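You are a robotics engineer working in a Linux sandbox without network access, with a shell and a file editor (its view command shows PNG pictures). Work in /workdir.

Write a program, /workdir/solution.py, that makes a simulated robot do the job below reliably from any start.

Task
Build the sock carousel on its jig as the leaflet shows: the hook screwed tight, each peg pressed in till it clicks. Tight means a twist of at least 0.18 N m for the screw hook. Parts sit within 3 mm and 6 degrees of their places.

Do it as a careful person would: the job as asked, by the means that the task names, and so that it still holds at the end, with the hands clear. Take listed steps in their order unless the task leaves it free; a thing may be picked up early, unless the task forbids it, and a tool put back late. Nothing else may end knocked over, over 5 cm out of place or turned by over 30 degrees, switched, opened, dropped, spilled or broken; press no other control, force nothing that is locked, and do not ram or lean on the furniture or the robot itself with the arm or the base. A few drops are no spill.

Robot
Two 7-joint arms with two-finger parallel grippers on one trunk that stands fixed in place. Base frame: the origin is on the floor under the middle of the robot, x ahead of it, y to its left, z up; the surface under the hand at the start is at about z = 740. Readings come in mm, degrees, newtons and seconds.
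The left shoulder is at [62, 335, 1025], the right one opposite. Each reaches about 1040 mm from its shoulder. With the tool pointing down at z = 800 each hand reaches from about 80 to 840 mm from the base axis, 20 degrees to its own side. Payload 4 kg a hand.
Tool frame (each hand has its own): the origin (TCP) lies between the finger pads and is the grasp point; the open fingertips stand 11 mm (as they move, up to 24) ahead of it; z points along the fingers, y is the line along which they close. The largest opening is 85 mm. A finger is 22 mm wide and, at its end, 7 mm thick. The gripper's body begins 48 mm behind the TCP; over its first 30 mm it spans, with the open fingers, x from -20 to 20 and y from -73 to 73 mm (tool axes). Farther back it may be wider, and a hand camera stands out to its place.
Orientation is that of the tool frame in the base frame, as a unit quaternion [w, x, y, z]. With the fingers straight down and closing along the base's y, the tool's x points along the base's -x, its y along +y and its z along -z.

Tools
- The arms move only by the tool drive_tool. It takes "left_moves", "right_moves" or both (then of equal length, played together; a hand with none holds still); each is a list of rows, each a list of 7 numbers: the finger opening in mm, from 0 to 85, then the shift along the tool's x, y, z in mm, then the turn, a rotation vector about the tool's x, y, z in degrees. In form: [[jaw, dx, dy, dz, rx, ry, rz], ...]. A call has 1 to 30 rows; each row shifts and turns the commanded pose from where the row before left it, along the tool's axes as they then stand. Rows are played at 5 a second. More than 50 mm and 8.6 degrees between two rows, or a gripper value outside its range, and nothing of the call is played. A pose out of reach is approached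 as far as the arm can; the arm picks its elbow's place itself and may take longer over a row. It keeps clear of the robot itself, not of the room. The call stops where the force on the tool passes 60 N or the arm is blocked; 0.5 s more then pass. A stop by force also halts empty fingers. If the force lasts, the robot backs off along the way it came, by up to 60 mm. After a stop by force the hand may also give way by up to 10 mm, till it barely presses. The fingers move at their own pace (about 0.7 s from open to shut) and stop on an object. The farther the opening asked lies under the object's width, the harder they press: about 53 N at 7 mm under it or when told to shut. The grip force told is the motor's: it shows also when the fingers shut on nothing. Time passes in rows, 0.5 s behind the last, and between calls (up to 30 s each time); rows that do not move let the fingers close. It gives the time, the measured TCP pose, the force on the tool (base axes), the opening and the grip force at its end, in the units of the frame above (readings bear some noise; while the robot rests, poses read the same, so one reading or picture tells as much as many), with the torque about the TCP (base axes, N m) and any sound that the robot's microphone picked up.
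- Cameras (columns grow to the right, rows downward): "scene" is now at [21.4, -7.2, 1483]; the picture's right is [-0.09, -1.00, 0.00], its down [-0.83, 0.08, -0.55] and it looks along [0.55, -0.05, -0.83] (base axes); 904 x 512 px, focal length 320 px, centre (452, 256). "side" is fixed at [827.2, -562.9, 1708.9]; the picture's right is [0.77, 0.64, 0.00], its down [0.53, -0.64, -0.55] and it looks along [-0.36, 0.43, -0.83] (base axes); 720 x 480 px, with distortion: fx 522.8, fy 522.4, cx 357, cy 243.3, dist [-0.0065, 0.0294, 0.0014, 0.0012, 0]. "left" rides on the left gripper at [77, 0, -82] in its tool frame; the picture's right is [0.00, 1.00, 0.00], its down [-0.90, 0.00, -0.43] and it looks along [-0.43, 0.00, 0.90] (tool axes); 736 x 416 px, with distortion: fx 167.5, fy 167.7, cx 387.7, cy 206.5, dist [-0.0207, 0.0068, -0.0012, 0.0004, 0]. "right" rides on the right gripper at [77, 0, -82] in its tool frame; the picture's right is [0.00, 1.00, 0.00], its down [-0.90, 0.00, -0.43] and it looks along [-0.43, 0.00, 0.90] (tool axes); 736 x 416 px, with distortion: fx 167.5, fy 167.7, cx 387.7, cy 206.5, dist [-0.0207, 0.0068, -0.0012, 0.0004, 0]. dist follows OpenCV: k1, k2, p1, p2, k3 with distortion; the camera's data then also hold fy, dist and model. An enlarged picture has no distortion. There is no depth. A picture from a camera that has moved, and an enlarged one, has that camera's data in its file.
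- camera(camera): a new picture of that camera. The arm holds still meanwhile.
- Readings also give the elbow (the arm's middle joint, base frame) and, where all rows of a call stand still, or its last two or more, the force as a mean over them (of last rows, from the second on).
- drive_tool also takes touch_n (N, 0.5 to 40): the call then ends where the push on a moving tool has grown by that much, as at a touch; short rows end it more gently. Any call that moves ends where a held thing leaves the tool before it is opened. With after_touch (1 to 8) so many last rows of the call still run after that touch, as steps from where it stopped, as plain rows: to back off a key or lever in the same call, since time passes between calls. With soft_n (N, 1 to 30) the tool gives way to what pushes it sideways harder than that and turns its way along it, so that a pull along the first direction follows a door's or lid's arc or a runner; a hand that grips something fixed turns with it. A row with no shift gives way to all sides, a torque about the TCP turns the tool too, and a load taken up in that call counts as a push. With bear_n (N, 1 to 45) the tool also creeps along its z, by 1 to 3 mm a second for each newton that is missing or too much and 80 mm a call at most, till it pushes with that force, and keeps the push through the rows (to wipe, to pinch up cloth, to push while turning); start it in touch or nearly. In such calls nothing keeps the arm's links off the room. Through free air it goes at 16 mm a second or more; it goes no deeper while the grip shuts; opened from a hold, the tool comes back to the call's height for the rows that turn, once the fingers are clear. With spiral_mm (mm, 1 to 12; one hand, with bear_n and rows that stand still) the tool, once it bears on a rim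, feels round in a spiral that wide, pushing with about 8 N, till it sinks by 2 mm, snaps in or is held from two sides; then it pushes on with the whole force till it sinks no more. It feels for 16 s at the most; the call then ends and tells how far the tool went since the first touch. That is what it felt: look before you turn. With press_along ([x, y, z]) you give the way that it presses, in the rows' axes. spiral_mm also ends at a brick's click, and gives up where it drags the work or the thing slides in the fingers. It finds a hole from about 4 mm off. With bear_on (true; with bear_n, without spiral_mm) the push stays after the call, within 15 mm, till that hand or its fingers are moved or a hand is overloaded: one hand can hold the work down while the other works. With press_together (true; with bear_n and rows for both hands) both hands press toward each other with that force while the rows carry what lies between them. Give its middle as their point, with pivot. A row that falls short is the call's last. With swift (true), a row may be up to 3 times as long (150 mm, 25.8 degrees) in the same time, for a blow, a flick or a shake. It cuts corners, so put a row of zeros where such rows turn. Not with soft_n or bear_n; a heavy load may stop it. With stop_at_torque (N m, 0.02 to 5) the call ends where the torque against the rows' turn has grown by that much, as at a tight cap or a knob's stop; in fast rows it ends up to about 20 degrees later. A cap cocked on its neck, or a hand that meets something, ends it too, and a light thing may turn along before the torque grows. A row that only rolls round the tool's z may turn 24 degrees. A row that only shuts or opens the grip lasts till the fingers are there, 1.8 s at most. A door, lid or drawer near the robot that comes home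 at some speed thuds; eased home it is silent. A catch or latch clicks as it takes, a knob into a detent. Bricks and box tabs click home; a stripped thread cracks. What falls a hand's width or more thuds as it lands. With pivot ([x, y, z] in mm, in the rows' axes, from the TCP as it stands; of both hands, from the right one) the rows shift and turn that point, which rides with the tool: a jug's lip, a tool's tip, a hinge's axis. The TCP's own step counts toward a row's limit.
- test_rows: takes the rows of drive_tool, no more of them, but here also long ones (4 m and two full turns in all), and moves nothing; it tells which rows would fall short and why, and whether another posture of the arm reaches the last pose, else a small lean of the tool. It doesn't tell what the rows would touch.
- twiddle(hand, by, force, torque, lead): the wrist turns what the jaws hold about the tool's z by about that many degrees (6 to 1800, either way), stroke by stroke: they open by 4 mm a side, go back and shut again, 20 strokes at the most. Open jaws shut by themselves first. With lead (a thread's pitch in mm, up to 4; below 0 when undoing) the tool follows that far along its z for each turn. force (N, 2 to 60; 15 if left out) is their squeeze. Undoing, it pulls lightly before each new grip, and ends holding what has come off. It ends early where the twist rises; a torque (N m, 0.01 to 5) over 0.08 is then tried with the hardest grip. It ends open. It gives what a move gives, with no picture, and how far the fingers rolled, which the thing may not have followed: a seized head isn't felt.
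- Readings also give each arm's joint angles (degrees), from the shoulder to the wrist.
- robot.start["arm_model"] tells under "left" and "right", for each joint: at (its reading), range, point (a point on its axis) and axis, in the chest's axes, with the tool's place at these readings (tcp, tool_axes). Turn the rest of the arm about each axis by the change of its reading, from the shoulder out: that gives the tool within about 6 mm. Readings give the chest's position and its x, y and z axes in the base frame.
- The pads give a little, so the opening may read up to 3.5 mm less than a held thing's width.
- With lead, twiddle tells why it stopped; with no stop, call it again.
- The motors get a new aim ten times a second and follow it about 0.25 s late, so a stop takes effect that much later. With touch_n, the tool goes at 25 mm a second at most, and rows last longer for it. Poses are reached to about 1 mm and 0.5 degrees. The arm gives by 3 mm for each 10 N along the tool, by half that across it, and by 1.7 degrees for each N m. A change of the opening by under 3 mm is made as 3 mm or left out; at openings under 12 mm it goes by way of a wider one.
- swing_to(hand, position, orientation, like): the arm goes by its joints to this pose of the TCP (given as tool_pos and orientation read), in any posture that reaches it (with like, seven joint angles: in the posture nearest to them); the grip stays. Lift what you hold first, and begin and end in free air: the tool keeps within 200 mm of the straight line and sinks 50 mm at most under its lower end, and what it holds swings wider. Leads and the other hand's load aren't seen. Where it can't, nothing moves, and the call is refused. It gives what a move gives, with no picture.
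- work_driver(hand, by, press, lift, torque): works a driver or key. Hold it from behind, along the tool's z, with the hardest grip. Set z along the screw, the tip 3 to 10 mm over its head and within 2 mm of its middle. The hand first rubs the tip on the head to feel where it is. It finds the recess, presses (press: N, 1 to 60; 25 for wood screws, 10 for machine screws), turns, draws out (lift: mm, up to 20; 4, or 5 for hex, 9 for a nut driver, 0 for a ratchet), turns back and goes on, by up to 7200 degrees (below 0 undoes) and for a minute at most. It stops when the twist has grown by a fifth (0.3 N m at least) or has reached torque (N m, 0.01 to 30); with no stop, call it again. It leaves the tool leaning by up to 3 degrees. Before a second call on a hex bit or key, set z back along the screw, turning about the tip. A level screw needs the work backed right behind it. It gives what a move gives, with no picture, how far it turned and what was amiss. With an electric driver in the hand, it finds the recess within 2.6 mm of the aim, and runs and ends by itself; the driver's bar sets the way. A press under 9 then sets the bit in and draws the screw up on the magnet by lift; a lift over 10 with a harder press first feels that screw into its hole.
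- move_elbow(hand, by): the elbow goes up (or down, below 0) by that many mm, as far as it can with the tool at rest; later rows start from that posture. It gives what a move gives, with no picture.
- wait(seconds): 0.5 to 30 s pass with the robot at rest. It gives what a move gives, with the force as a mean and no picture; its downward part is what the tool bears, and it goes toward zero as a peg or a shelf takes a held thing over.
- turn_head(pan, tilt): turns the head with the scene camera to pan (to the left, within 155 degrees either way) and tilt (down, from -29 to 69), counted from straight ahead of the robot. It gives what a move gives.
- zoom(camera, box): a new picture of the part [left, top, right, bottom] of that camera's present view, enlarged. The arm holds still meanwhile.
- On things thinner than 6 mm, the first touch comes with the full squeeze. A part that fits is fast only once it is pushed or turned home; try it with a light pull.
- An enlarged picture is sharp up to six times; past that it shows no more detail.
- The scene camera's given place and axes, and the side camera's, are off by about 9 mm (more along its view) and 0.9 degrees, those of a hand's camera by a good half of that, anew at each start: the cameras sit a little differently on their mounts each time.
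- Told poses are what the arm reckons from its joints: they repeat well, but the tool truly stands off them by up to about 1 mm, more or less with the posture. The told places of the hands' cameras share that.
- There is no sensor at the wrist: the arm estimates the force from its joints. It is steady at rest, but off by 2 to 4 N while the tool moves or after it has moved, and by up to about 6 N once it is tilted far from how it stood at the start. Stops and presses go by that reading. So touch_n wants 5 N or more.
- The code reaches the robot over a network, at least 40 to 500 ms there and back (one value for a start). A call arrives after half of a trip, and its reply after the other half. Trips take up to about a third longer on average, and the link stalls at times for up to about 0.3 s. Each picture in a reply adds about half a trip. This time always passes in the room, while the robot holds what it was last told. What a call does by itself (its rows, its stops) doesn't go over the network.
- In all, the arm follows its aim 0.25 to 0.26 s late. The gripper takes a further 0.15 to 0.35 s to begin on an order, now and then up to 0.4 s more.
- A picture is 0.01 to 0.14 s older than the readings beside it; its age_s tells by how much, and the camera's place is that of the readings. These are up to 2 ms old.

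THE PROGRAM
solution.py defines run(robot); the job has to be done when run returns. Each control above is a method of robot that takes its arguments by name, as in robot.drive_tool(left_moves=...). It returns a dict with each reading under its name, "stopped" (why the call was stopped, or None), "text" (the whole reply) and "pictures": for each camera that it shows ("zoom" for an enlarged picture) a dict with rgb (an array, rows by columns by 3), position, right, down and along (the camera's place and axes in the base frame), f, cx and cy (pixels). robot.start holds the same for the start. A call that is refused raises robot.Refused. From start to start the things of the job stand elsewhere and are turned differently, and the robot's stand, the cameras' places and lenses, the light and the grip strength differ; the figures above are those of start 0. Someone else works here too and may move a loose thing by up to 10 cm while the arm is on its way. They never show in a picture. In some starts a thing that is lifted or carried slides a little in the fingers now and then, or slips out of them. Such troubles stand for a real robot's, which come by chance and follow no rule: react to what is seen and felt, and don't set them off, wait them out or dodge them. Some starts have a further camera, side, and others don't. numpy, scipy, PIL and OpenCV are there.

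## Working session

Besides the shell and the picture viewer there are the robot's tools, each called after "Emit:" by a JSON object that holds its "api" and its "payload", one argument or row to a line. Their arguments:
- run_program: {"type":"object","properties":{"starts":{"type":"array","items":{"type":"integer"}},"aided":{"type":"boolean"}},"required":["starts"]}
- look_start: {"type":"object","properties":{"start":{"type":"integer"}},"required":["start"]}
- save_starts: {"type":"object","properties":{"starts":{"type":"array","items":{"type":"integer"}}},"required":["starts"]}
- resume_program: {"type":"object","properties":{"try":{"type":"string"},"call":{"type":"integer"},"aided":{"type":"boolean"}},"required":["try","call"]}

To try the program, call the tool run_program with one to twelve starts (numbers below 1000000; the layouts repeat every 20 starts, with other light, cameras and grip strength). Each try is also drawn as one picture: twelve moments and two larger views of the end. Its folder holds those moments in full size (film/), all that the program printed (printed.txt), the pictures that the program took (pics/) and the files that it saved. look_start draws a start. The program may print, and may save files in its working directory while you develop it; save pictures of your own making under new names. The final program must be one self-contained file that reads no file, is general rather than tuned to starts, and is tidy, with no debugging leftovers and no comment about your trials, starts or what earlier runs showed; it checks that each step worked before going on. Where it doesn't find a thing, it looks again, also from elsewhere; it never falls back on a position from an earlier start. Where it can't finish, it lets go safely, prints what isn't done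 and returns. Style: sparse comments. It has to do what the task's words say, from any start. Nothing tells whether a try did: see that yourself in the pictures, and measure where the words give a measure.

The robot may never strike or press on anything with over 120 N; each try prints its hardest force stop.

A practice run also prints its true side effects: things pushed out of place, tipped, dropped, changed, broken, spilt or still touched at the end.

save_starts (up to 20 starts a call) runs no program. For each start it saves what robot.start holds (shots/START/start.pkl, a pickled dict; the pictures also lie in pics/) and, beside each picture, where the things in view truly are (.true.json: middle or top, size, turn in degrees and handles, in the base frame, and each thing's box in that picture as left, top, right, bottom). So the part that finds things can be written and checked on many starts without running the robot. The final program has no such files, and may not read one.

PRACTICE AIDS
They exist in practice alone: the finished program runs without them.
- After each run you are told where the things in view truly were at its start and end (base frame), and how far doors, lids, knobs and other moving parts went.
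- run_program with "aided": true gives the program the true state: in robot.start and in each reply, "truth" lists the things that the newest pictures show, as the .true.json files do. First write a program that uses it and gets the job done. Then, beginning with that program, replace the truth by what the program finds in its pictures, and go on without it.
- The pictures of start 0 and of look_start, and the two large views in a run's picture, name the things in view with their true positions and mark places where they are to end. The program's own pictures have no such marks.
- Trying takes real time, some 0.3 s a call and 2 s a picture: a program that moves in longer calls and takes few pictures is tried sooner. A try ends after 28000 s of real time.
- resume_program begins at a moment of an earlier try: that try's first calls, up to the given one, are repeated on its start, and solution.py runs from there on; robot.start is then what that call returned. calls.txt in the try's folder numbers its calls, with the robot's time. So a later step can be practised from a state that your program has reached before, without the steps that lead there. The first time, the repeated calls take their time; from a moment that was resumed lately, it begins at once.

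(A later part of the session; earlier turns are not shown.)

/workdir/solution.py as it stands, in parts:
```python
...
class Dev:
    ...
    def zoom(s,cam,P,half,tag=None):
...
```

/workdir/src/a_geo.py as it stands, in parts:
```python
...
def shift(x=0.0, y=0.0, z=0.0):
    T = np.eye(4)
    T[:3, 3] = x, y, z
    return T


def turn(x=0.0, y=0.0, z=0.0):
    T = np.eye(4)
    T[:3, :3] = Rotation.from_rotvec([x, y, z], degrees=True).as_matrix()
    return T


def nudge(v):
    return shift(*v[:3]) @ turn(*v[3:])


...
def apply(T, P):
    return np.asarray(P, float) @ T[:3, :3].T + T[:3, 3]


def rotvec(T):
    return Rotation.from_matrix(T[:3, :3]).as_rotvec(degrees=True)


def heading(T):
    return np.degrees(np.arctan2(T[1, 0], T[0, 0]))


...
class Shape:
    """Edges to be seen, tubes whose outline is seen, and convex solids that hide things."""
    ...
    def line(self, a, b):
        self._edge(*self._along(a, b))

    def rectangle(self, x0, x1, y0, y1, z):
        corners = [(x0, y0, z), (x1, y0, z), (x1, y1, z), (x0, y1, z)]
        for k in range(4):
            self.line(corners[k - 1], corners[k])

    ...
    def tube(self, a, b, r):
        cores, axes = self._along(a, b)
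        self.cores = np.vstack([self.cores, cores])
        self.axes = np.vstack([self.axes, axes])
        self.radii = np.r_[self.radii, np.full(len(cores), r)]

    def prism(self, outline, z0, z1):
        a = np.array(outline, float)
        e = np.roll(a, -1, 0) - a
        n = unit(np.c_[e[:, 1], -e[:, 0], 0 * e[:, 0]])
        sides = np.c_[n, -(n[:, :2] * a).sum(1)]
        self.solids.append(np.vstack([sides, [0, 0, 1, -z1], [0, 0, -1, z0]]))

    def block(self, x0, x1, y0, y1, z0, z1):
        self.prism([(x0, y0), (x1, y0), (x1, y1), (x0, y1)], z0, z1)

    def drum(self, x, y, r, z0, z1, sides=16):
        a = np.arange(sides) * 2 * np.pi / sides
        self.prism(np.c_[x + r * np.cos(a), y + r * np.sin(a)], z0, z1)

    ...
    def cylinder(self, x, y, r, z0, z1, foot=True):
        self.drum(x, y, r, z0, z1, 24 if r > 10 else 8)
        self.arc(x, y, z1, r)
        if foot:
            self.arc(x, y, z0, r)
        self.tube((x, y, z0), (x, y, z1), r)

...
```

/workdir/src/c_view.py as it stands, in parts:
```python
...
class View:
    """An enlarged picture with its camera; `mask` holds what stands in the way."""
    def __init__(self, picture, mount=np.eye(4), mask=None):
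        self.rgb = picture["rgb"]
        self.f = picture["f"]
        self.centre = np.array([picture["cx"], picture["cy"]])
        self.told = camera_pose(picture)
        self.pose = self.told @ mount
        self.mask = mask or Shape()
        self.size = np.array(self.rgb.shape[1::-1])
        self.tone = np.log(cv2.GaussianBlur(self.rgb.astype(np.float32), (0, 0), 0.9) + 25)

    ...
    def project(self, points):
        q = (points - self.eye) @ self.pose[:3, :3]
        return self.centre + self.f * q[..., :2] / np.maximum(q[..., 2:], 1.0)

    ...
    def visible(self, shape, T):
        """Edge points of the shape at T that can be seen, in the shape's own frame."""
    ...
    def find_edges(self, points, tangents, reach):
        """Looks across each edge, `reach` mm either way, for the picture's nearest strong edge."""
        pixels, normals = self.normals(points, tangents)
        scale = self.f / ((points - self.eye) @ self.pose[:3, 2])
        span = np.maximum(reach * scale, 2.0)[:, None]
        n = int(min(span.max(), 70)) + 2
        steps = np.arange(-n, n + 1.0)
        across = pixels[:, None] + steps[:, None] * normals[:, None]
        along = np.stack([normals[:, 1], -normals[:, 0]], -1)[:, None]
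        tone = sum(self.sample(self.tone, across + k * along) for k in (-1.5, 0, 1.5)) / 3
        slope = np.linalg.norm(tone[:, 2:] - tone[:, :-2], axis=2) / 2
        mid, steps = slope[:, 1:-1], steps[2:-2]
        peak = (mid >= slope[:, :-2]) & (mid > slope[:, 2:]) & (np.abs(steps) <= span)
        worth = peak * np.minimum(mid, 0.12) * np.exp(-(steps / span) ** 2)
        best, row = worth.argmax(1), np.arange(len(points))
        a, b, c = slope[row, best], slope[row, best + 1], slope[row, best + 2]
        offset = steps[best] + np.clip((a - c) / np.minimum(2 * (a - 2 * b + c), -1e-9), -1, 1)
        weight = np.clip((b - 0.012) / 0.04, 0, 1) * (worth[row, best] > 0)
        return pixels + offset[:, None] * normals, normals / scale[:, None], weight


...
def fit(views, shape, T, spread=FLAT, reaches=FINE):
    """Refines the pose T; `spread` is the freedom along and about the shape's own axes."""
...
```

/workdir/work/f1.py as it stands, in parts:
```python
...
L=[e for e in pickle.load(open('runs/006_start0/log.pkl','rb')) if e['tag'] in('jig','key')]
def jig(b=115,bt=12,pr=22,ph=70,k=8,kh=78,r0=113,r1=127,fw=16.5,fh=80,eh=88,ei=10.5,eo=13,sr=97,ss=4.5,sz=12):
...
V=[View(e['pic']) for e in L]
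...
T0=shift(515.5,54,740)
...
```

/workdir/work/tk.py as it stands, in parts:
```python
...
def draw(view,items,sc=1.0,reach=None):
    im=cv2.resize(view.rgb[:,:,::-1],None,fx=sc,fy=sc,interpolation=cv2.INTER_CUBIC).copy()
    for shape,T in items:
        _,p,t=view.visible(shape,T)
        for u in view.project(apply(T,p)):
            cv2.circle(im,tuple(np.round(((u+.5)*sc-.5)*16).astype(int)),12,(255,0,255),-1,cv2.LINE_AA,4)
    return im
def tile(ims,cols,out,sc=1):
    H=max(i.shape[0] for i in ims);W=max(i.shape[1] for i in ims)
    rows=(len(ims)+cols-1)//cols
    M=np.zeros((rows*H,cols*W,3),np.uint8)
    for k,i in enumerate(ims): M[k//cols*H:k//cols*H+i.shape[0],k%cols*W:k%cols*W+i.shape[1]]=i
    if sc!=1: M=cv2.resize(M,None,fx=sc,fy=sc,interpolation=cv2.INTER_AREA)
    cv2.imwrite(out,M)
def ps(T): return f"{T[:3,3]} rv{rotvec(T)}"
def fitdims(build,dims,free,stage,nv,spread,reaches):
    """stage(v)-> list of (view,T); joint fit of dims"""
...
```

```bash
cd /workdir; cat > work/f2.py <<'E'
__name__='x'
exec(open('/workdir/work/f1.py').read())
D.update(b=120,sr=100,ph=70,kh=76,fh=82,eh=90,fw=18,eo=14,ei=10.5,r0=109,r1=123,k=7.5,ss=4,sz=12.5)
def stage(u):
    for v,e in zip(V,L): v.pose=v.told@nudge(u[6:12] if e['cam']=='left' else u[12:18])
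    return [(v,T0@nudge(u[:6] if e['cam']=='left' else u[18:])) for v,e in zip(V,L)]
sp=[10,10,10,1,1,5]+[5,5,5,1,1,1]*2+[10,10,10,1,1,5]
u,D=fitdims(jig,D,[k for k in D if k not in('bt','ss','sr','sz')],stage,24,sp,[8,8,6,4,3,3,2,2,2,1.5,1.5,1.5,1.5,1,1,1,1,1,.7,.7,.7,.7])
print(u.reshape(-1,6))
sh=jig(**D); TT=[t for _,t in stage(u)]
for i in range(0,len(V)):
    if L[i]['tag']=='jig':
        T=TT[i]
        vs=[V[i]]+([V[i+1]] if i+1<len(V) and L[i+1]['tag']=='key' else [])
        T2,s=fit(vs,sh,T@shift(z=0),(5,5,5,1,1,1)); print(i,L[i]['cam'],apply(T2,[0,0,78])-apply(T,[0,0,78]),rotvec(inv(T)@T2),round(s,2))
ims=[draw(V[i],[(sh,TT[i])]) for i in (3,4,5,20)]
tile(ims,2,'work/a.png')
pickle.dump((u,D),open('work/cal0.pkl','wb'))
E
time python3 work/f2.py
```

```text
median miss 0.19906838458566178 share 0.6845593108018555
{'b': 119.14, 'bt': 12.0, 'pr': 21.77, 'ph': 69.46, 'k': 7.47, 'kh': 75.62, 'r0': 108.85, 'r1': 122.24, 'fw': 17.7, 'fh': 81.82, 'eh': 89.39, 'ei': 10.96, 'eo': 17.96, 'sr': 100.0, 'ss': 4.0, 'sz': 12.5}
[[-0.92 -3.21  0.83  0.06 -0.21 -0.02]
 [-2.05 -3.16 -6.04  0.02 -0.2   0.39]
 [-3.62  1.05 -1.76 -0.22 -0.18 -0.09]
 [-2.05 -4.17 -1.13  0.02 -0.15 -0.17]]
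0 left [ 0.01  0.08 -0.11] [ 0.06  0.01 -0.01] 0.69
2 left [-0.09 -0.   -0.16] [-0.09  0.02  0.02] 0.77
4 left [-0.43 -0.46  0.65] [-0.05  0.13  0.05] 0.69
6 left [-0.11  0.15 -0.15] [-0.02 -0.05  0.01] 0.7
8 left [0.08 0.02 0.08] [-0.02 -0.01 -0.01] 0.78
10 left [0.09 0.03 0.16] [ 0.03  0.   -0.  ] 0.74
12 left [ 0.04 -0.21 -0.29] [ 0.1   0.02 -0.05] 0.74
14 left [ 0.02 -0.1  -0.07] [0.01 0.05 0.01] 0.75
16 left [0.04 0.03 0.03] [-0.02  0.01  0.03] 0.72
17 right [-0.04  0.1   0.09] [-0.05  0.05  0.03] 0.73
19 right [-0.1  -0.19 -0.15] [ 0.03 -0.06  0.05] 0.65
21 right [ 0.12 -0.15  0.04] [-0.05  0.   -0.02] 0.72
23 right [-0.04  0.1  -0.38] [ 0.01 -0.01  0.01] 0.69
25 right [ 0.07  0.08 -0.03] [ 0.05  0.05 -0.03] 0.65
27 right [-0.2  -0.01  0.16] [-0.02 -0.1  -0.03] 0.69
29 right [-0.05 -0.06  0.23] [-0.05 -0.07 -0.03] 0.63
real	0m18.721s
user	0m20.343s
sys	0m0.344s
```

View /workdir/work/a.png

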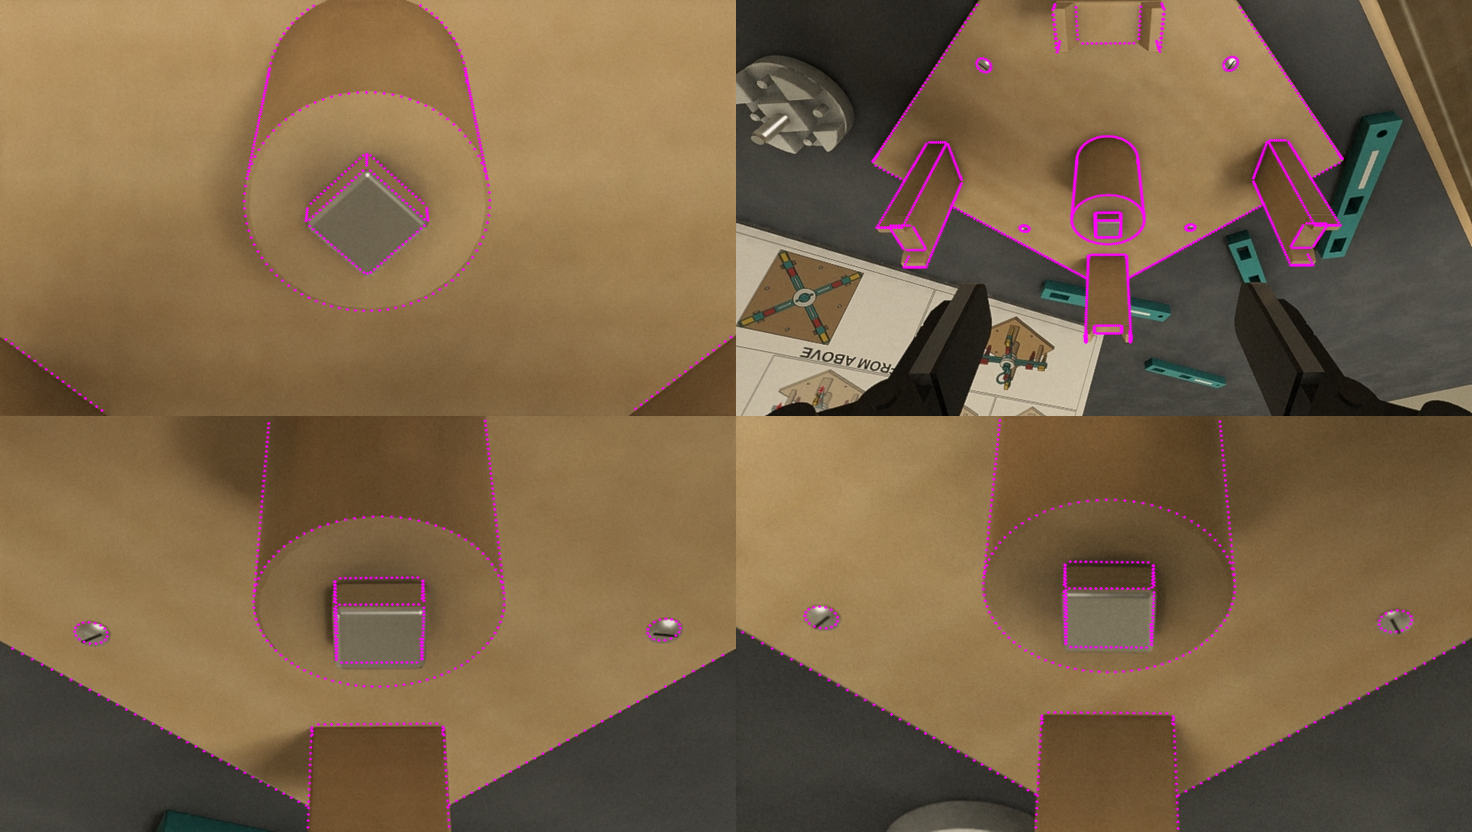

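```bash
cd /workdir; python3 - <<'E'
s=open('src/c_view.py').read()
s=s.replace("self.tone = np.log(cv2.GaussianBlur(self.rgb.astype(np.float32), (0, 0), 0.9) + 25)","self.tone = cv2.GaussianBlur(self.rgb.astype(np.float32), (0, 0), 0.9)")
s=s.replace("slope = np.linalg.norm(tone[:, 2:] - tone[:, :-2], axis=2) / 2\n","slope = np.linalg.norm(tone[:, 2:] - tone[:, :-2], axis=2) / 2 / (tone.mean((1, 2))[:, None] + 25)\n")
open('src/c_view.py','w').write(s)
E
cat > work/f3.py <<'E'
__name__='x'
exec(open('/workdir/work/f1.py').read())
L5=pickle.load(open('runs/005_start0/log.pkl','rb'))
L+= [dict(e,tag='jig' if e['tag']=='jig' else 'key') for e in L5 if e['tag'] in('jig','jigc')]
V=[View(e['pic']) for e in L]
for v,e in zip(V,L):
    m=Shape(); 
    for g in (1,-1):
        m.block(-13,13,*sorted((g*41,g*56)),-40,13); m.block(-20,20,*sorted((g*30,g*75)),-70,-18)
    v.mask=Shape().add(m,v.told@inv(shift(77,0,-82)@turn(z=90)@turn(x=-25.5))); v.f0=v.f; v.c0=v.centre.copy()
u0,_=pickle.load(open('work/cal0.pkl','rb'))
D.update(b=119.5,sr=100,ph=70,kh=77,fh=82,eh=90,fw=18,eo=14,ei=11,r0=109,r1=123,k=7.7,ss=4,sz=12.5)
def stage(u):
    u=u+np.r_[u0,0,0,0]
    for v,e in zip(V,L):
        v.pose=v.told@nudge(u[6:12] if e['cam']=='left' else u[12:18]); v.f=v.f0*(1+u[24]/100); v.centre=v.c0+u[25:27]
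    return [(v,T0@nudge(u[:6] if e['cam']=='left' else u[18:24])) for v,e in zip(V,L)]
for ff in (1e-3,1):
  sp=[10,10,10,1,1,5]+[5,5,5,1,1,1]*2+[10,10,10,1,1,5]+[ff,1,1]
  u,D2=fitdims(jig,D,[k for k in D if k not in('bt','eo','sz')],stage,27,sp,[2,2,1.5,1.5,1,1,1,1,1,.7,.7,.7,.7])
  print((u[:24]+u0).reshape(-1,6),u[24:])
E
time python3 work/f3.py
```

```text
median miss 0.1796677691883516 share 0.7225919439579684
{'b': 119.72, 'bt': 12.0, 'pr': 21.94, 'ph': 69.33, 'k': 6.95, 'kh': 76.86, 'r0': 109.59, 'r1': 123.13, 'fw': 17.86, 'fh': 82.22, 'eh': 89.51, 'ei': 10.91, 'eo': 14.0, 'sr': 100.33, 'ss': 4.54, 'sz': 12.5}
[[-1.02 -3.2   0.4   0.04 -0.22 -0.21]
 [-1.85 -3.45 -7.48  0.05 -0.29  0.58]
 [-3.5   1.02 -3.76 -0.18 -0.25 -0.13]
 [-2.12 -4.21 -1.06  0.03 -0.17 -0.13]] [-0.   -0.44 -0.54]
median miss 0.17803727936360786 share 0.7241781981666374
{'b': 119.96, 'bt': 12.0, 'pr': 21.98, 'ph': 69.35, 'k': 6.96, 'kh': 76.87, 'r0': 109.77, 'r1': 123.31, 'fw': 17.89, 'fh': 82.24, 'eh': 89.56, 'ei': 10.93, 'eo': 14.0, 'sr': 100.53, 'ss': 4.54, 'sz': 12.5}
[[-1.02 -3.2   0.43  0.04 -0.22 -0.21]
 [-1.86 -3.45 -7.05  0.06 -0.29  0.58]
 [-3.52  1.05 -3.29 -0.18 -0.24 -0.15]
 [-2.13 -4.21 -1.07  0.03 -0.17 -0.12]] [-0.36 -0.42 -0.55]
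real	0m26.932s
user	0m29.286s
sys	0m0.505s
```

```bash
cd /workdir; sed -i 's/self.centre = np.array(\[picture\["cx"\], picture\["cy"\]\])/self.centre = np.array([picture["cx"], picture["cy"]]) - 0.5/' src/c_view.py
cat > work/f4.py <<'E'
exec(open('/workdir/work/tk.py').read())
import inspect
dd=lambda f:{k:p.default for k,p in inspect.signature(f).parameters.items()}
L=pickle.load(open('runs/005_start0/log.pkl','rb'))
M={'left':nudge([-1.85,-3.45,-7.48,.05,-.29,.58]),'right':nudge([-3.5,1.02,-3.76,-.18,-.25,-.13])}
def views(tag): return [View(e['pic'],M[e['cam']]) for e in L if e['tag']==tag]
def hub(R=29,h=12,rb=28,w=10.5,bh=22,c=9.3,ch=22,pr=2.4,pd=19,ph=21,sr=4,st=3.2,sh=46):
    s=Shape(1.); s.cylinder(0,0,R,0,h); s.box(-c,c,-c,c,h,ch); s.drum(0,0,sr,ch,sh-1,8); s.tube((0,0,ch),(0,0,sh-1),sr); s.arc(0,0,sh,st)
    q=Shape(1.); e=np.sqrt(rb**2-w**2); a=np.degrees(np.arcsin(w/rb)); m=rb*.7071
    q.prism([(w,w),(e,w),(m,m),(w,e)],h,bh)
    for z in (h,bh): q.line((w,w,z),(e,w,z)); q.line((w,w,z),(w,e,z))
    q.arc(0,0,bh,rb,a,90-a)
    for p in [(w,w),(e,w),(w,e)]: q.line((*p,h),(*p,bh))
    q.drum(pd,0,pr,h,ph-1,8); q.tube((pd,0,h),(pd,0,ph-1),pr); q.arc(pd,0,ph,pr-.5)
    for k in range(4): s.add(q,turn(z=90*k))
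    return s
def arm(l=75,w=10,h=12,hx=-66,hr=3,l0=-51,l1=-15,lw=2,a0=-5,a1=16,b0=47,b1=68,sw=5.2):
    s=Shape(1.5); s.box(-l,l,-w,w,0,h); s.arc(hx,0,h,hr); s.rectangle(l0,l1,-lw,lw,h); s.rectangle(a0,a1,-sw,sw,h); s.rectangle(b0,b1,-sw,sw,h)
    return s
def cover(R=29,h=10,r=4.5):
    s=Shape(1.5); s.cylinder(0,0,R,0,h); s.arc(0,0,h,r); return s
def hook(R=14,h=18,r=3,k=33,cz=58,rr=21,a0=-45,a1=200):
    s=Shape(1.5); s.cylinder(0,0,R,0,h); s.tube((0,0,h+2),(0,0,k),r)
    pts=[(0,0,k)]+[(rr*np.cos(a),0,cz+rr*np.sin(a)) for a in np.radians(np.linspace(a0,a1,17))]
    for a,b in zip(pts,pts[1:]): s.tube(a,b,r)
    return s
ims=[]
def go(build,tag,T0,sp,fixed=(),rs=[4,3,2,2,1.5,1,1,.7,.7,.5,.5],show=(0,1)):
    V=views(tag); D=dd(build)
    T0,_=fit(V,build(**D),T0,(10,10,10,3,3,10) if tag=='hook' else (10,10,2,0,0,10),[8,8,6,4,3,2])
    u,D=fitdims(build,D,[k for k in D if k not in fixed],lambda u:[(v,T0@nudge(u)) for v in V],6,sp,rs)
    T=T0@nudge(u); print(tag,ps(T),heading(T))
    for i in show: ims.append(draw(V[i],[(build(**D),T)]))
go(hub,'hub',shift(621,-120,740)@turn(z=48),(5,5,3,.3,.3,5),show=(0,1,2))
go(arm,'arm',shift(517,270,740)@turn(z=-108),(5,5,3,.3,.3,5),('h','l'),show=(0,))
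go(cover,'cover',shift(487,-458,740),(5,5,.01,.01,.01,.01),('h',),show=())
go(hook,'hook',shift(581,-246,751)@turn(z=168)@turn(x=97)@shift(z=-41),(5,5,5,5,5,5),('cz',))
tile(ims,2,'work/a.png')
E
time python3 work/f4.py
```

```text
median miss 0.07194371159888505 share 0.9122871946706144
{'R': 29.14, 'h': 9.95, 'rb': 28.91, 'w': 10.91, 'bh': 21.41, 'c': 9.72, 'ch': 21.49, 'pr': 2.85, 'pd': 20.2, 'ph': 18.76, 'sr': 4.01, 'st': 2.99, 'sh': 45.2}
hub [ 621.42 -120.7   740.25] rv[-0.05 -0.11 48.2 ] 48.19757739498309
median miss 0.04752452529527134 share 0.9919191919191919
{'l': 75.0, 'w': 9.93, 'h': 12.0, 'hx': -66.13, 'hr': 3.17, 'l0': -52.42, 'l1': -16.09, 'lw': 2.08, 'a0': -6.11, 'a1': 14.68, 'b0': 45.53, 'b1': 66.78, 'sw': 5.2}
arm [517.83 270.48 740.66] rv[   0.13    0.08 -108.14] -108.14045893051698
median miss 0.017664244339517687 share 1.0
{'R': 29.01, 'h': 10.0, 'r': 4.5}
cover [ 486.59 -458.1   740.45] rv[ 0. -0. -0.] -0.0031915002457819884
median miss 0.13879568816078142 share 0.7454242928452579
{'R': 13.47, 'h': 18.95, 'r': 3.15, 'k': 34.5, 'cz': 58.0, 'rr': 20.26, 'a0': -48.31, 'a1': 199.3}
hook [ 570.85 -286.38  755.62] rv[  3.58 122.87 107.48] 166.95707820395504
real	0m2.340s
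user	0m2.299s
sys	0m0.101s
```

View /workdir/work/a.png

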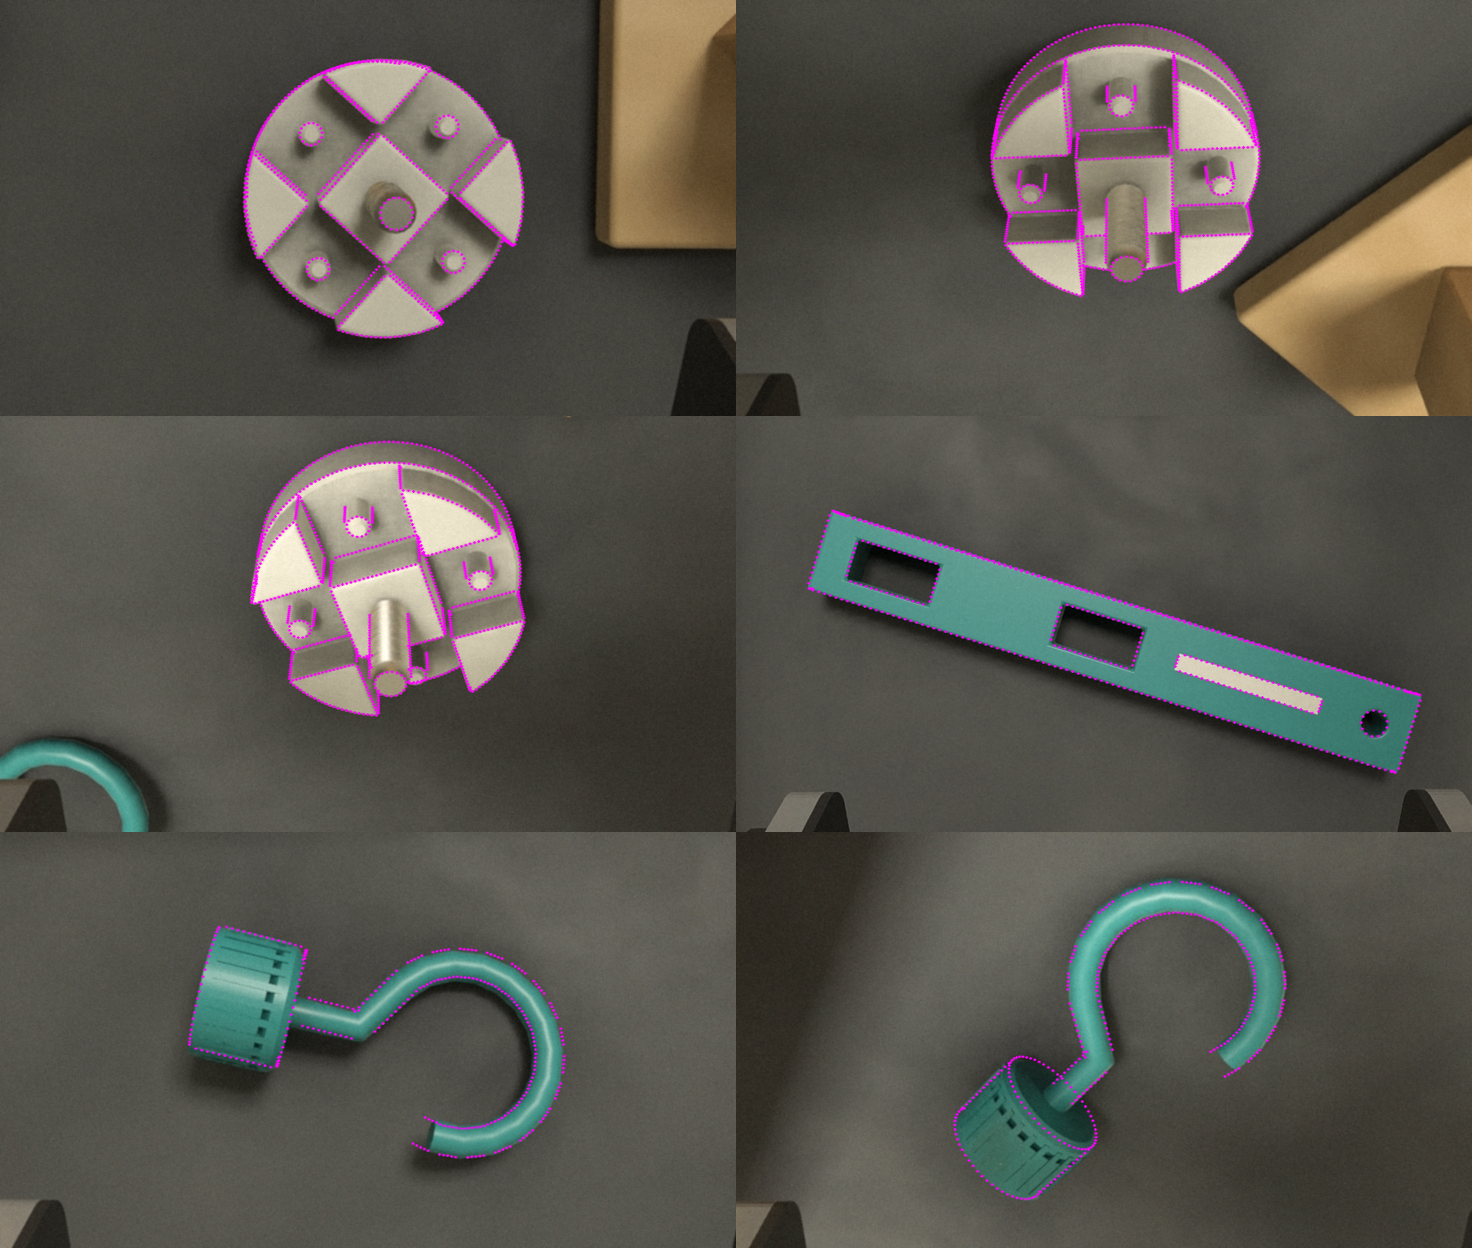

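```bash
cd /workdir; cat > work/f5.py <<'E'
src=open('/workdir/work/f4.py').read().split("go(hub,")[0]; exec(src)
def hook(R=14,h=18,Rt=12,ht=20,r=3,k=35,cz=58,cx=0,rr=21,a0=-35,a1=188):
    s=Shape(1.); s.cylinder(0,0,R,0,h); s.arc(0,0,ht,Rt); s.drum(0,0,Rt,h,ht); s.tube((0,0,ht+1),(0,0,k),r)
    pts=[(0,0,k)]+[(cx+rr*np.cos(a),0,cz+rr*np.sin(a)) for a in np.radians(np.linspace(a0,a1,14))]
    for a,b in zip(pts,pts[1:]): s.tube(a,b,r)
    return s
V=views('hook'); D=dd(hook)
T0=shift(581,-246,751)@turn(z=168)@turn(x=97)@shift(z=-41)
T0,s=fit(V,hook(),T0,(10,10,10,3,3,10),[8,8,6,4,3,2,1,1]); print(ps(T0),s,T0[:3,2],T0[:3,1])
u,D=fitdims(hook,D,[k for k in D if k not in('a1',)],lambda u:[(v,T0@nudge(u)) for v in V],6,(5,)*6,[2,2,1.5,1.5,1,1,1,.7,.7,.5,.5])
T=T0@nudge(u); print(ps(T),T[:3,2],T[:3,1],apply(T,[0,0,41]))
tile([draw(v,[(hook(**D),T)],2)[:,330:1250] for v in V],2,'work/a.png',.8)
E
time python3 work/f5.py
```

```text
[ 571.07 -287.31  754.41] rv[  6.94 123.4  109.53] 0.7903225806451613 [ 0.25  0.96 -0.1 ] [-0.11  0.13  0.99]
median miss 0.10335366863807963 share 0.9322033898305084
{'R': 14.35, 'h': 17.43, 'Rt': 12.15, 'ht': 19.11, 'r': 3.32, 'k': 33.95, 'cz': 57.91, 'cx': -0.18, 'rr': 20.16, 'a0': -44.46, 'a1': 188.0}
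[ 571.61 -286.75  754.39] rv[ -1.93 120.94 105.92] [ 0.23  0.97 -0.1 ] [-0.23  0.16  0.96] [ 581.13 -247.09  750.27]
real	0m1.039s
user	0m1.033s
sys	0m0.093s
```

View /workdir/work/a.png

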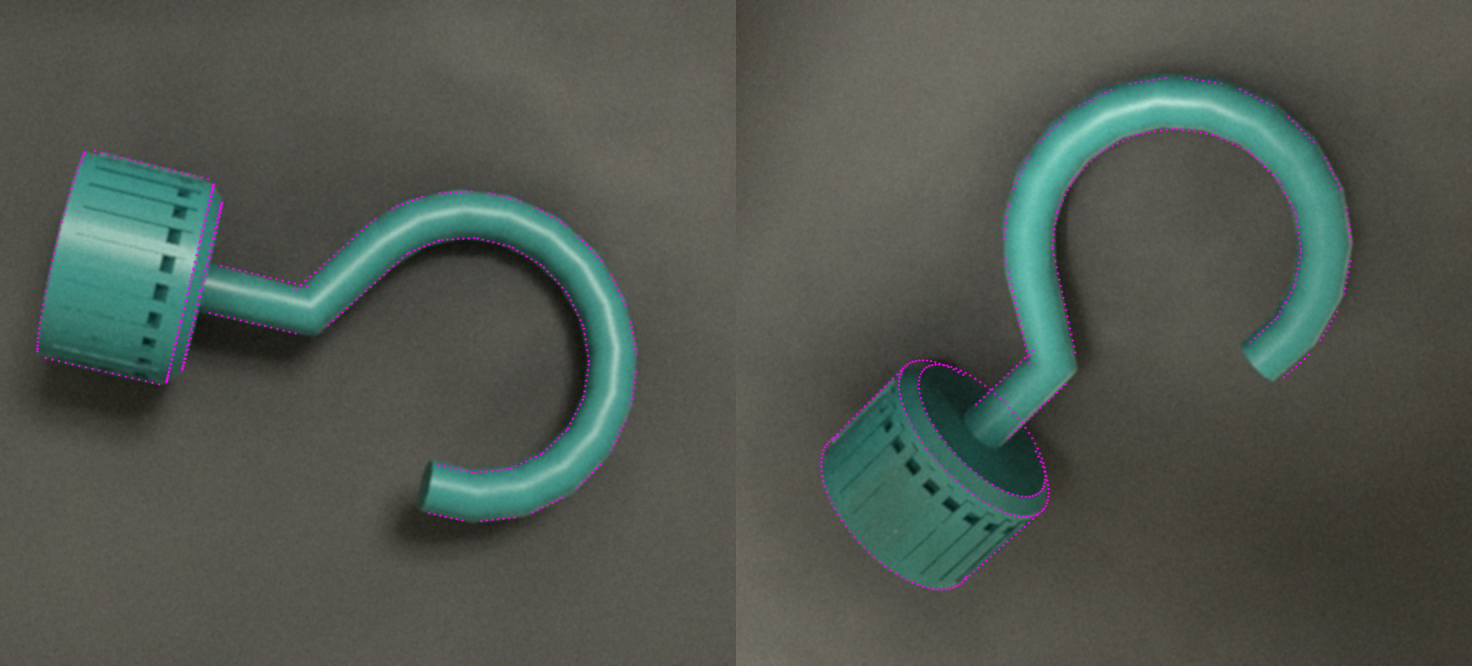

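```bash
cd /workdir; cat > src/b_parts.py <<'E'
# ---------------------------------------------------------------- the kit and the gripper

def jig_shape():
    """Origin on the table under the key, x toward one of the forks."""
    s = Shape(3).add(board_shape(), turn(z=45))
    post, fork, screw = Shape(1.5), Shape(2), Shape()
    post.cylinder(0, 0, 22, 12, 69.6)
    post.block(-8, 8, -8, 8, 70, 76)
    post.rectangle(-8, 8, -8, 8, 69.8)
    post.rectangle(-7, 7, -7, 7, 77)
    fork.block(109.6, 123.2, -17.9, 17.9, 12, 82)
    fork.rectangle(109.6, 123.2, -17.9, 17.9, 12)
    for x in (109.6, 123.2):
        fork.line((x, -11, 82.1), (x, 11, 82.1))
    for side in (1, -1):
        y0, y1 = sorted((14 * side, 17.9 * side))
        fork.block(109.6, 123.2, y0, y1, 82, 89.6)
        fork.rectangle(109.6, 123.2, y0, y1, 89.6)
        for x in (109.6, 123.2):
            fork.line((x, 17.9 * side, 12), (x, 17.9 * side, 89.6))
    screw.arc(100.3, 0, 12.5, 4.5)
    for k in range(4):
        s.add(fork, turn(z=90 * k)).add(screw, turn(z=90 * k + 45))
    return s.add(post)


def board_shape():
    s = Shape(3)
    s.box(-119.8, 119.8, -119.8, 119.8, 0, 12, foot=False)
    return s


def hub_shape():
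    s, quarter = Shape(1.2), Shape(1.2)
    s.cylinder(0, 0, 29.1, 0, 10)
    s.box(-9.7, 9.7, -9.7, 9.7, 10, 21.5)
    s.drum(0, 0, 4, 21.5, 44.4, 8)
    s.tube((0, 0, 21.5), (0, 0, 44.4), 4)
    s.arc(0, 0, 45.3, 3)
    corners = [(10.9, 10.9), (26.8, 10.9), (10.9, 26.8)]
    quarter.prism([*corners[:2], (20.4, 20.4), corners[2]], 10, 21.4)
    for z in (10, 21.4):
        for end in corners[1:]:
            quarter.line((*corners[0], z), (*end, z))
    for corner in corners:
        quarter.line((*corner, 10), (*corner, 21.4))
    quarter.arc(0, 0, 21.4, 28.9, 22, 68)
    quarter.drum(20.1, 0, 2.7, 10, 17.8, 8)
    quarter.tube((20.1, 0, 10), (20.1, 0, 17.8), 2.75)
    quarter.arc(20.1, 0, 18.8, 2.2)
    for k in range(4):
        s.add(quarter, turn(z=90 * k))
    return s


def arm_shape():
    """Origin under the middle, x from the pin hole toward the tip."""
    s = Shape(1.5)
    s.box(-74.9, 74.9, -9.9, 9.9, 0, 12)
    s.arc(-66, 0, 12, 3.17)
    s.rectangle(-52.2, -16, -2.05, 2.05, 12)
    for x in SLOTS.values():
        s.rectangle(x - 10.5, x + 10.5, -5.2, 5.2, 12)
    return s


def cover_shape():
    s = Shape(1.5)
    s.cylinder(0, 0, 29, 0, 10)
    s.arc(0, 0, 10, 4.5)
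    return s


def hook_shape():
    """Origin under the nut, the ring in the x-z plane."""
    s = Shape(1.2)
    s.cylinder(0, 0, 14.2, 0, 17.5)
    s.drum(0, 0, 12, 17.5, 19.2)
    s.arc(0, 0, 19.2, 12.1)
    s.drum(0, 0, 2.5, 19, 34, 6)
    path = [(0, 0, 20.5), (0, 0, 34)]
    path += [(20.3 * np.cos(a), 0, 58 + 20.3 * np.sin(a)) for a in np.radians(np.linspace(-44, 188, 14))]
    for a, b in zip(path, path[1:]):
        s.tube(a, b, 3.3)
    return s


def finger_reach(gap):
    """How far the fingertips stand ahead of the TCP."""
    return min(24.2, -32.4 + np.sqrt(57.15 ** 2 - (gap / 2 - 5.3) ** 2))


def fingers_shape(gap):
    s, tip = Shape(), finger_reach(gap)
    for side in (1, -1):
        s.block(-11.5, 11.5, *sorted((side * gap / 2, side * (gap / 2 + 9))), tip - 38, tip + 0.5)
        s.block(-19, 19, *sorted((side * (gap / 2 - 2), side * 75)), -80, tip - 36)
    return s


SLOTS = {"red": 4.2, "yellow": 56.1}
JIG, HUB, ARM, COVER, HOOK = jig_shape(), hub_shape(), arm_shape(), cover_shape(), hook_shape()
CAMERA = shift(77, 0, -82) @ turn(z=90) @ turn(x=-25.55)


E
cat > src/d_hand.py <<'E'
# ---------------------------------------------------------------- the hands

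class Hand:
    def __init__(self, robot, side):
        self.robot, self.side = robot, side
        self.reply = robot.start
        self.aim = self.pose
        self.jaw = 85.0
        self.mount = np.eye(4)
        self.lens = robot.start["pictures"][side]

    def read(self, name):
        return self.reply[f"{self.side}_{name}"]

    @property
    def pose(self):
        w, x, y, z = self.read("orientation")
        T = shift(*self.read("tool_pos"))
        T[:3, :3] = Rotation.from_quat([x, y, z, w]).as_matrix()
        return T

    @property
    def gap(self):
        return self.read("finger_gap")

    def rows(self, poses, step=45.0, spin=8.0):
        rows, at = [], self.aim
        for goal in poses:
            way, swing = goal[:3, 3] - at[:3, 3], rotvec(inv(at) @ goal)
            n = int(max(1, np.ceil(np.linalg.norm(way) / step), np.ceil(np.linalg.norm(swing) / spin)))
            axes = at[:3, :3]
            for _ in range(n):
                rows.append([float(v) for v in (self.jaw, *(way @ axes / n), *(swing / n))])
                axes = axes @ turn(*swing / n)[:3, :3]
            at = goal
        return rows

    def drive(self, rows, **options):
        self.reply = self.robot.drive_tool(**{f"{self.side}_moves": rows}, **options)
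        return self.reply

    def go(self, *poses, step=45.0, spin=8.0, **options):
        """Moves through the poses; False where it was stopped or fell short."""
        rows = self.rows(poses, step, spin)
        calls = -(-len(rows) // 30)
        for part in np.array_split(np.array(rows), calls):
            reply = self.drive(part.tolist(), **options)
            if reply["stopped"] or "out of reach" in reply["text"]:
                self.aim = self.pose
                return False
        self.aim = poses[-1]
        return True

    def grip(self, jaw):
        self.jaw = float(jaw)
        self.drive([[self.jaw, 0, 0, 0, 0, 0, 0]])

    def look(self, points, border=8.0, held=None):
        """An enlarged picture that takes in the points with a border in mm."""
        eye = self.pose @ CAMERA @ self.mount
        picture = zoom_on(self.robot, self.side, self.lens, eye, points, border)
        view = View(picture, self.mount)
        view.tool = view.told @ inv(CAMERA)
        view.mask.add(fingers_shape(self.gap), view.tool)
        return view


def zoom_on(robot, camera, lens, eye, points, border):
    height, width = lens["rgb"].shape[:2]
    q = apply(inv(eye), np.reshape(points, (-1, 3)))
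    depth = np.maximum(q[:, 2:], 20)
    pixels = lens["f"] * q[:, :2] / depth + [lens["cx"], lens["cy"]]
    low, high = (pixels - lens["f"] * border / depth).min(0), (pixels + lens["f"] * border / depth).max(0)
    size = np.array([width, height])
    half = size / 2 * np.clip(((high - low) / size).max(), 1 / 6, 0.9)
    middle = np.clip((low + high) / 2, half, size - half)
    box = np.round(np.r_[middle - half, middle + half]).astype(int).tolist()
    return robot.zoom(camera=camera, box=box)["pictures"]["zoom"]


def downward(x, y, z, yaw=0.0):
    """Fingers down; the camera stands on the side away from `yaw`."""
    return shift(x, y, z) @ turn(z=yaw) @ FLIP


E
cat > work/dbg.py <<'E'
import pickle
np.set_printoptions(precision=2, suppress=True, linewidth=200)
LOG=[]
def ps(T): return f"{T[:3,3]} rv{rotvec(T)}"
def show(h,tag=''):
    r=h.reply
    print(f"{tag} t{r['t']} {h.side} {h.pose[:3,3]} F{h.read('force')} T{h.read('torque')} gap {h.gap} gf {h.read('grasp_force')} j7 {h.read('joint angles')[6]} stop {r['stopped']}", {k:v for k,v in r.items() if k not in h.robot.start and 'allow' not in k and 'mean' not in k and k not in('truth',)})
def keep(tag,view,**k):
    LOG.append(dict(tag=tag,rgb=view.rgb,f=view.f,centre=view.centre,told=view.told,pose=view.pose,tool=getattr(view,'tool',None),solids=view.mask.solids,**k)); pickle.dump(LOG,open('log.pkl','wb'))
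def over(name,view,items):
    im=view.rgb[:,:,::-1].copy()
    for shape,T in items:
        _,p,t=view.visible(shape,T)
        for u in view.project(apply(T,p)): cv2.circle(im,tuple(np.round(u*16).astype(int)),10,(255,0,255),-1,cv2.LINE_AA,4)
    cv2.imwrite(name+'.png',im)
def around(T,r): return apply(T,np.vstack([np.eye(3),-np.eye(3)])*r)
E
cat > work/e3.py <<'E'
def run(robot):
    L,R=Hand(robot,'left'),Hand(robot,'right')
    L.mount=nudge([-1.85,-3.45,-7.48,.05,-.29,.58]); R.mount=nudge([-3.5,1.02,-3.76,-.18,-.25,-.13])
    r=robot.test_rows(left_moves=[[85,0,300,0,0,0,90]]); print(r)
    r=robot.test_rows(left_moves=[[85,0,300,0,0,0,-90]]); print(r)
    L.go(downward(450,380,1050))
    hub=shift(621.4,-120.7,740)@turn(z=48.2-90)
    G=downward(0,0,3+finger_reach(58))
    R.go(shift(z=150)@hub@G, shift(z=60)@hub@G); show(R)
    v=R.look(around(hub@shift(z=20),30)); hub,s=fit([v],HUB,hub); print('hub',ps(hub),s); over('a_hub',v,[(HUB,hub)])
    R.go(hub@G,step=8,touch_n=8); show(R)
    R.grip(0); show(R)
    R.go(shift(z=150)@hub@G,step=20); show(R)
    def inhand(h,shape,rel,name,pts):
        v=h.look(apply(h.pose@rel,pts)); T,s=fit([v],shape,v.tool@rel,(3,3,3,2,2,2),(2,1.5,1,.7,.5,.5)); print(name,'inhand',ps(inv(rel)@inv(v.tool)@T),s); over(name,v,[(shape,T)]); keep(name,v)
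        return inv(v.tool)@T
    rel=inhand(R,HUB,inv(G),'b_hub',around(shift(z=20),32))
    # view from the left hand
    R.go(downward(450,-100,1050,-90)); show(R)
    L.go(shift(450,200,1060)@turn(x=-50)@turn(z=-0)@FLIP@turn(z=-90)); show(L)
    v=L.look(around(R.pose@shift(z=-50),130)); keep('grip',v,other=R.pose); over('c_grip',v,[])
    R.go(downward(450,-100,1050,0)); 
    v=L.look(around(R.pose@shift(z=-50),130)); keep('grip',v,other=R.pose); over('c_grip2',v,[])
    R.go(shift(450,-100,1050)@turn(x=45)@FLIP); 
    v=L.look(around(R.pose,40)); keep('under',v,other=R.pose); over('c_under',v,[])
    L.go(downward(450,380,1050))
    jig=shift(515.5-2.12,54-4.21,740-1.06)@turn(0.03,-.17,-.13)@turn(z=-45)
    goal=jig@shift(z=70)
    R.go(downward(450,-50,1000,-45),shift(z=40)@goal@inv(rel)); show(R)
    rel=inhand(R,HUB,rel,'d_hub',around(shift(z=20),32))
    v=R.look(apply(jig,[[170,0,12],[-170,0,12],[0,170,12],[0,-170,12]]),0); v.mask.add(HUB,v.tool@rel,False)
    j2,s=fit([v],JIG,jig,(2,2,2,.3,.3,.5)); print('jig',ps(inv(jig)@j2),s); over('e_jig',v,[(JIG,j2)])
    print('tool vs reading',ps(inv(R.pose)@v.tool),'aim',ps(inv(R.aim)@v.tool))
    D=goal@inv(v.tool@rel); want=D@R.pose; R.aim=R.aim; cmd=D@R.aim
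    R.go(shift(z=10)@cmd,step=10); print('miss',ps(inv(shift(z=10)@want)@R.pose)); show(R)
    R.go(shift(z=-3)@cmd,step=1.5,touch_n=8); print('miss',ps(inv(want)@R.pose)); show(R); print(R.reply['text'])
    R.grip(75); show(R)
    R.go(shift(z=60)@R.aim,step=15)
    v=R.look(around(goal@shift(z=20),30)); hub,s=fit([v],HUB,goal,(3,3,3,2,2,2)); print('hub',ps(inv(goal)@hub),s); over('f_hub',v,[(HUB,hub)])
    # peg
    peg=shift(410,-183,810)@turn(z=-87+0)
    R.jaw=40
    R.go(shift(z=100)@R.aim,downward(410,-183,960,-87),downward(410,-183,880,-87)); show(R)
    v=R.look(around(peg,30)); keep('peg',v); over('g_peg',v,[])
    R.go(downward(410,-183,810+3+24,-87),step=8,touch_n=8); show(R)
    R.grip(0); show(R)
    v=R.look(around(peg,30)); keep('peg',v); over('g_peg1',v,[])
    R.go(downward(410,-183,960,-87),step=10); show(R)
    v=R.look(around(R.pose@shift(z=45),45)); keep('pegheld',v); over('g_peg2',v,[])
    R.go(downward(450,-50,1000,-90)); show(R)
    L.go(shift(450,150,1000)@turn(x=-50)@turn(z=-0)@FLIP@turn(z=-90)); show(L)
    for k,yaw in enumerate((-90,-45,0)):
        R.go(downward(450,-50,1000,yaw))
        v=L.look(around(R.pose@shift(z=45),45)); keep('pegside',v,other=R.pose); over(f'h_peg{k}',v,[])
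E
cat src/[a-y]_*.py work/dbg.py work/e3.py > solution.py
```

```text
(no output)
```

Emit:
{"api": "run_program", "payload": {
  "starts": [0],
  "aided": true
}}

```text
start 0: the program ran to its end; ended at 66 s after 40 calls; force stops 0; side effects: pc peg red0 is still touched; picture: runs/007_start0/film.png
truly, at the start (base frame, mm): carousel hub middle [621.0, -120.0, 763.0], turned 48.0 degrees; carousel arm middle [403.0, 220.0, 746.0], turned 57.0 degrees; carousel arm middle [657.0, 194.0, 746.0], turned -67.0 degrees; carousel arm middle [517.0, 270.0, 746.0], turned -108.0 degrees; carousel arm middle [725.0, 437.0, 746.0], turned -78.0 degrees; hub cover middle [487.0, -458.0, 745.0], turned 24.0 degrees; red hanging peg middle [410.0, -183.0, 787.0], turned -87.0 degrees; yellow hanging peg middle [473.0, -229.0, 787.0], turned -87.0 degrees; red hanging peg middle [475.0, -279.0, 787.0], turned -87.0 degrees; yellow hanging peg middle [419.0, -333.0, 787.0], turned -87.0 degrees; red hanging peg middle [413.0, -233.0, 787.0], turned -87.0 degrees; yellow hanging peg middle [470.0, -179.0, 787.0], turned -87.0 degrees; red hanging peg middle [416.0, -283.0, 787.0], turned -87.0 degrees; yellow hanging peg middle [478.0, -329.0, 787.0], turned -87.0 degrees; screw hook middle [581.0, -246.0, 751.0], turned 168.0 degrees; peg rest middle [444.0, -256.0, 775.0], turned -87.0 degrees
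truly, at the end (base frame, mm): carousel hub middle [513.0, 50.0, 833.0], turned 45.0 degrees; carousel arm middle [403.0, 220.0, 746.0], turned 57.0 degrees; carousel arm middle [657.0, 194.0, 746.0], turned -67.0 degrees; carousel arm middle [517.0, 270.0, 746.0], turned -108.0 degrees; carousel arm middle [725.0, 437.0, 746.0], turned -78.0 degrees; hub cover middle [487.0, -458.0, 745.0], turned 24.0 degrees; red hanging peg middle [451.0, -49.0, 950.0], turned 0.0 degrees; yellow hanging peg middle [473.0, -229.0, 787.0], turned -87.0 degrees; red hanging peg middle [475.0, -279.0, 787.0], turned -87.0 degrees; yellow hanging peg middle [419.0, -333.0, 787.0], turned -87.0 degrees; red hanging peg middle [413.0, -233.0, 787.0], turned -87.0 degrees; yellow hanging peg middle [470.0, -179.0, 787.0], turned -87.0 degrees; red hanging peg middle [416.0, -283.0, 787.0], turned -87.0 degrees; yellow hanging peg middle [478.0, -329.0, 787.0], turned -87.0 degrees; screw hook middle [581.0, -246.0, 751.0], turned 168.0 degrees; peg rest middle [444.0, -256.0, 775.0], turned -87.0 degrees
] rv[-0.1   0.26 -0.01] aim [-0.48 -0.3   1.34] rv[-0.06 -0.16 -0.07]
miss [-0.22 -0.92  0.15] rv[-0.09  0.18 -0.04]
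 t35.8 right [513.2  49.2 841.7] F[0.8, -0.2, 0.5] T[-0.03, 0.11, 0.08] gap 58.0 gf 52.3 j7 67.6 stop None {}
miss [-0.58 -1.28 -1.75] rv[-0.09  0.18 -0.04]
 t38.8 right [513.2  48.7 833.6] F[-0.4, -0.2, 1.3] T[0.14, 0.02, 0.08] gap 58.0 gf 52.5 j7 67.3 stop stopped in row 9 (right hand): the force on the tool changed by as much as was asked; the commanded pose now lies on the row's line, as far along as the tool got {'stopped in row 9 (right hand)': "the force on the tool changed by as much as was asked; the commanded pose now lies on the row's line, as far along as the tool got"}
t: 38.8
left_tool_pos: [449.7, 380.2, 1050.0]
left_orientation: [-0.001, -0.002, 1.0, -0.002]
left_force: [-0.2, 0.3, -2.6]
left_torque: [-0.15, -0.17, 0.08]
left_finger_gap: 85.3
left_grasp_force: 0.0
left_joint angles: [-40.9, 17.0, -44.2, 90.8, 11.8, 77.2, 175.1]
left_elbow: [145.3, 413.0, 1428.1]
right_tool_pos: [513.2, 48.7, 833.6]
right_orientation: [-0.001, 0.382, 0.924, 0.0]
right_force: [-0.4, -0.2, 1.3]
right_torque: [0.14, 0.02, 0.08]
right_finger_gap: 58.0
right_grasp_force: 52.5
right_joint angles: [17.5, 59.5, -50.9, 69.5, 45.0, 70.6, 67.3]
right_elbow: [406.1, -228.9, 1243.1]
right joints allow a turn about the tool's z of: [300.0, -120.0]
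chest position: [-0.1, -0.1, 1024.9]
chest axes: [[1.0, 0.0, 0.0], [0.0, 1.0, 0.0], [0.0, 0.0, 1.0]]
head pan, tilt: [-5.3, 56.4]
stopped in row 9 (right hand): the force on the tool changed by as much as was asked; the commanded pose now lies on the row's line, as far along as the tool got
 t40.4 right [513.2  48.6 833.5] F[-0.2, -0.2, 1.0] T[0.15, 0.02, 0.09] gap 75.7 gf 0.0 j7 67.3 stop None {}
hub [ 0.04 -0.39  1.35] rv[-0.08  0.06  0.03] 0.9288256227758007
 t45.5 right [ 409.9 -182.4  879.5] F[1.6, 0.0, 0.4] T[0.03, 0.2, 0.1] gap 40.3 gf 0.0 j7 39.6 stop None {}
 t48.5 right [ 409.6 -182.6  836.5] F[1.1, -0.4, 1.5] T[0.1, 0.25, 0.21] gap 40.3 gf 0.0 j7 35.3 stop None {}
 t50.2 right [ 409.7 -182.6  836.8] F[1.1, -0.3, 1.8] T[0.08, 0.26, 0.21] gap 14.0 gf 52.9 j7 35.4 stop None {}
 t54.0 right [ 410.2 -182.5  960.4] F[0.6, 1.3, 0.4] T[-0.09, 0.19, -0.01] gap 14.0 gf 52.3 j7 46.7 stop None {}
 t56.0 right [450.3 -49.3 999.4] F[0.7, 0.6, 0.2] T[-0.04, 0.17, 0.03] gap 14.0 gf 52.4 j7 32.6 stop None {}
 t59.4 left [ 450.6  149.9 1000.9] F[-0.4, 2.5, -1.6] T[-0.34, 0.41, 0.17] gap 85.3 gf 0.1 j7 115.7 stop None {}
```

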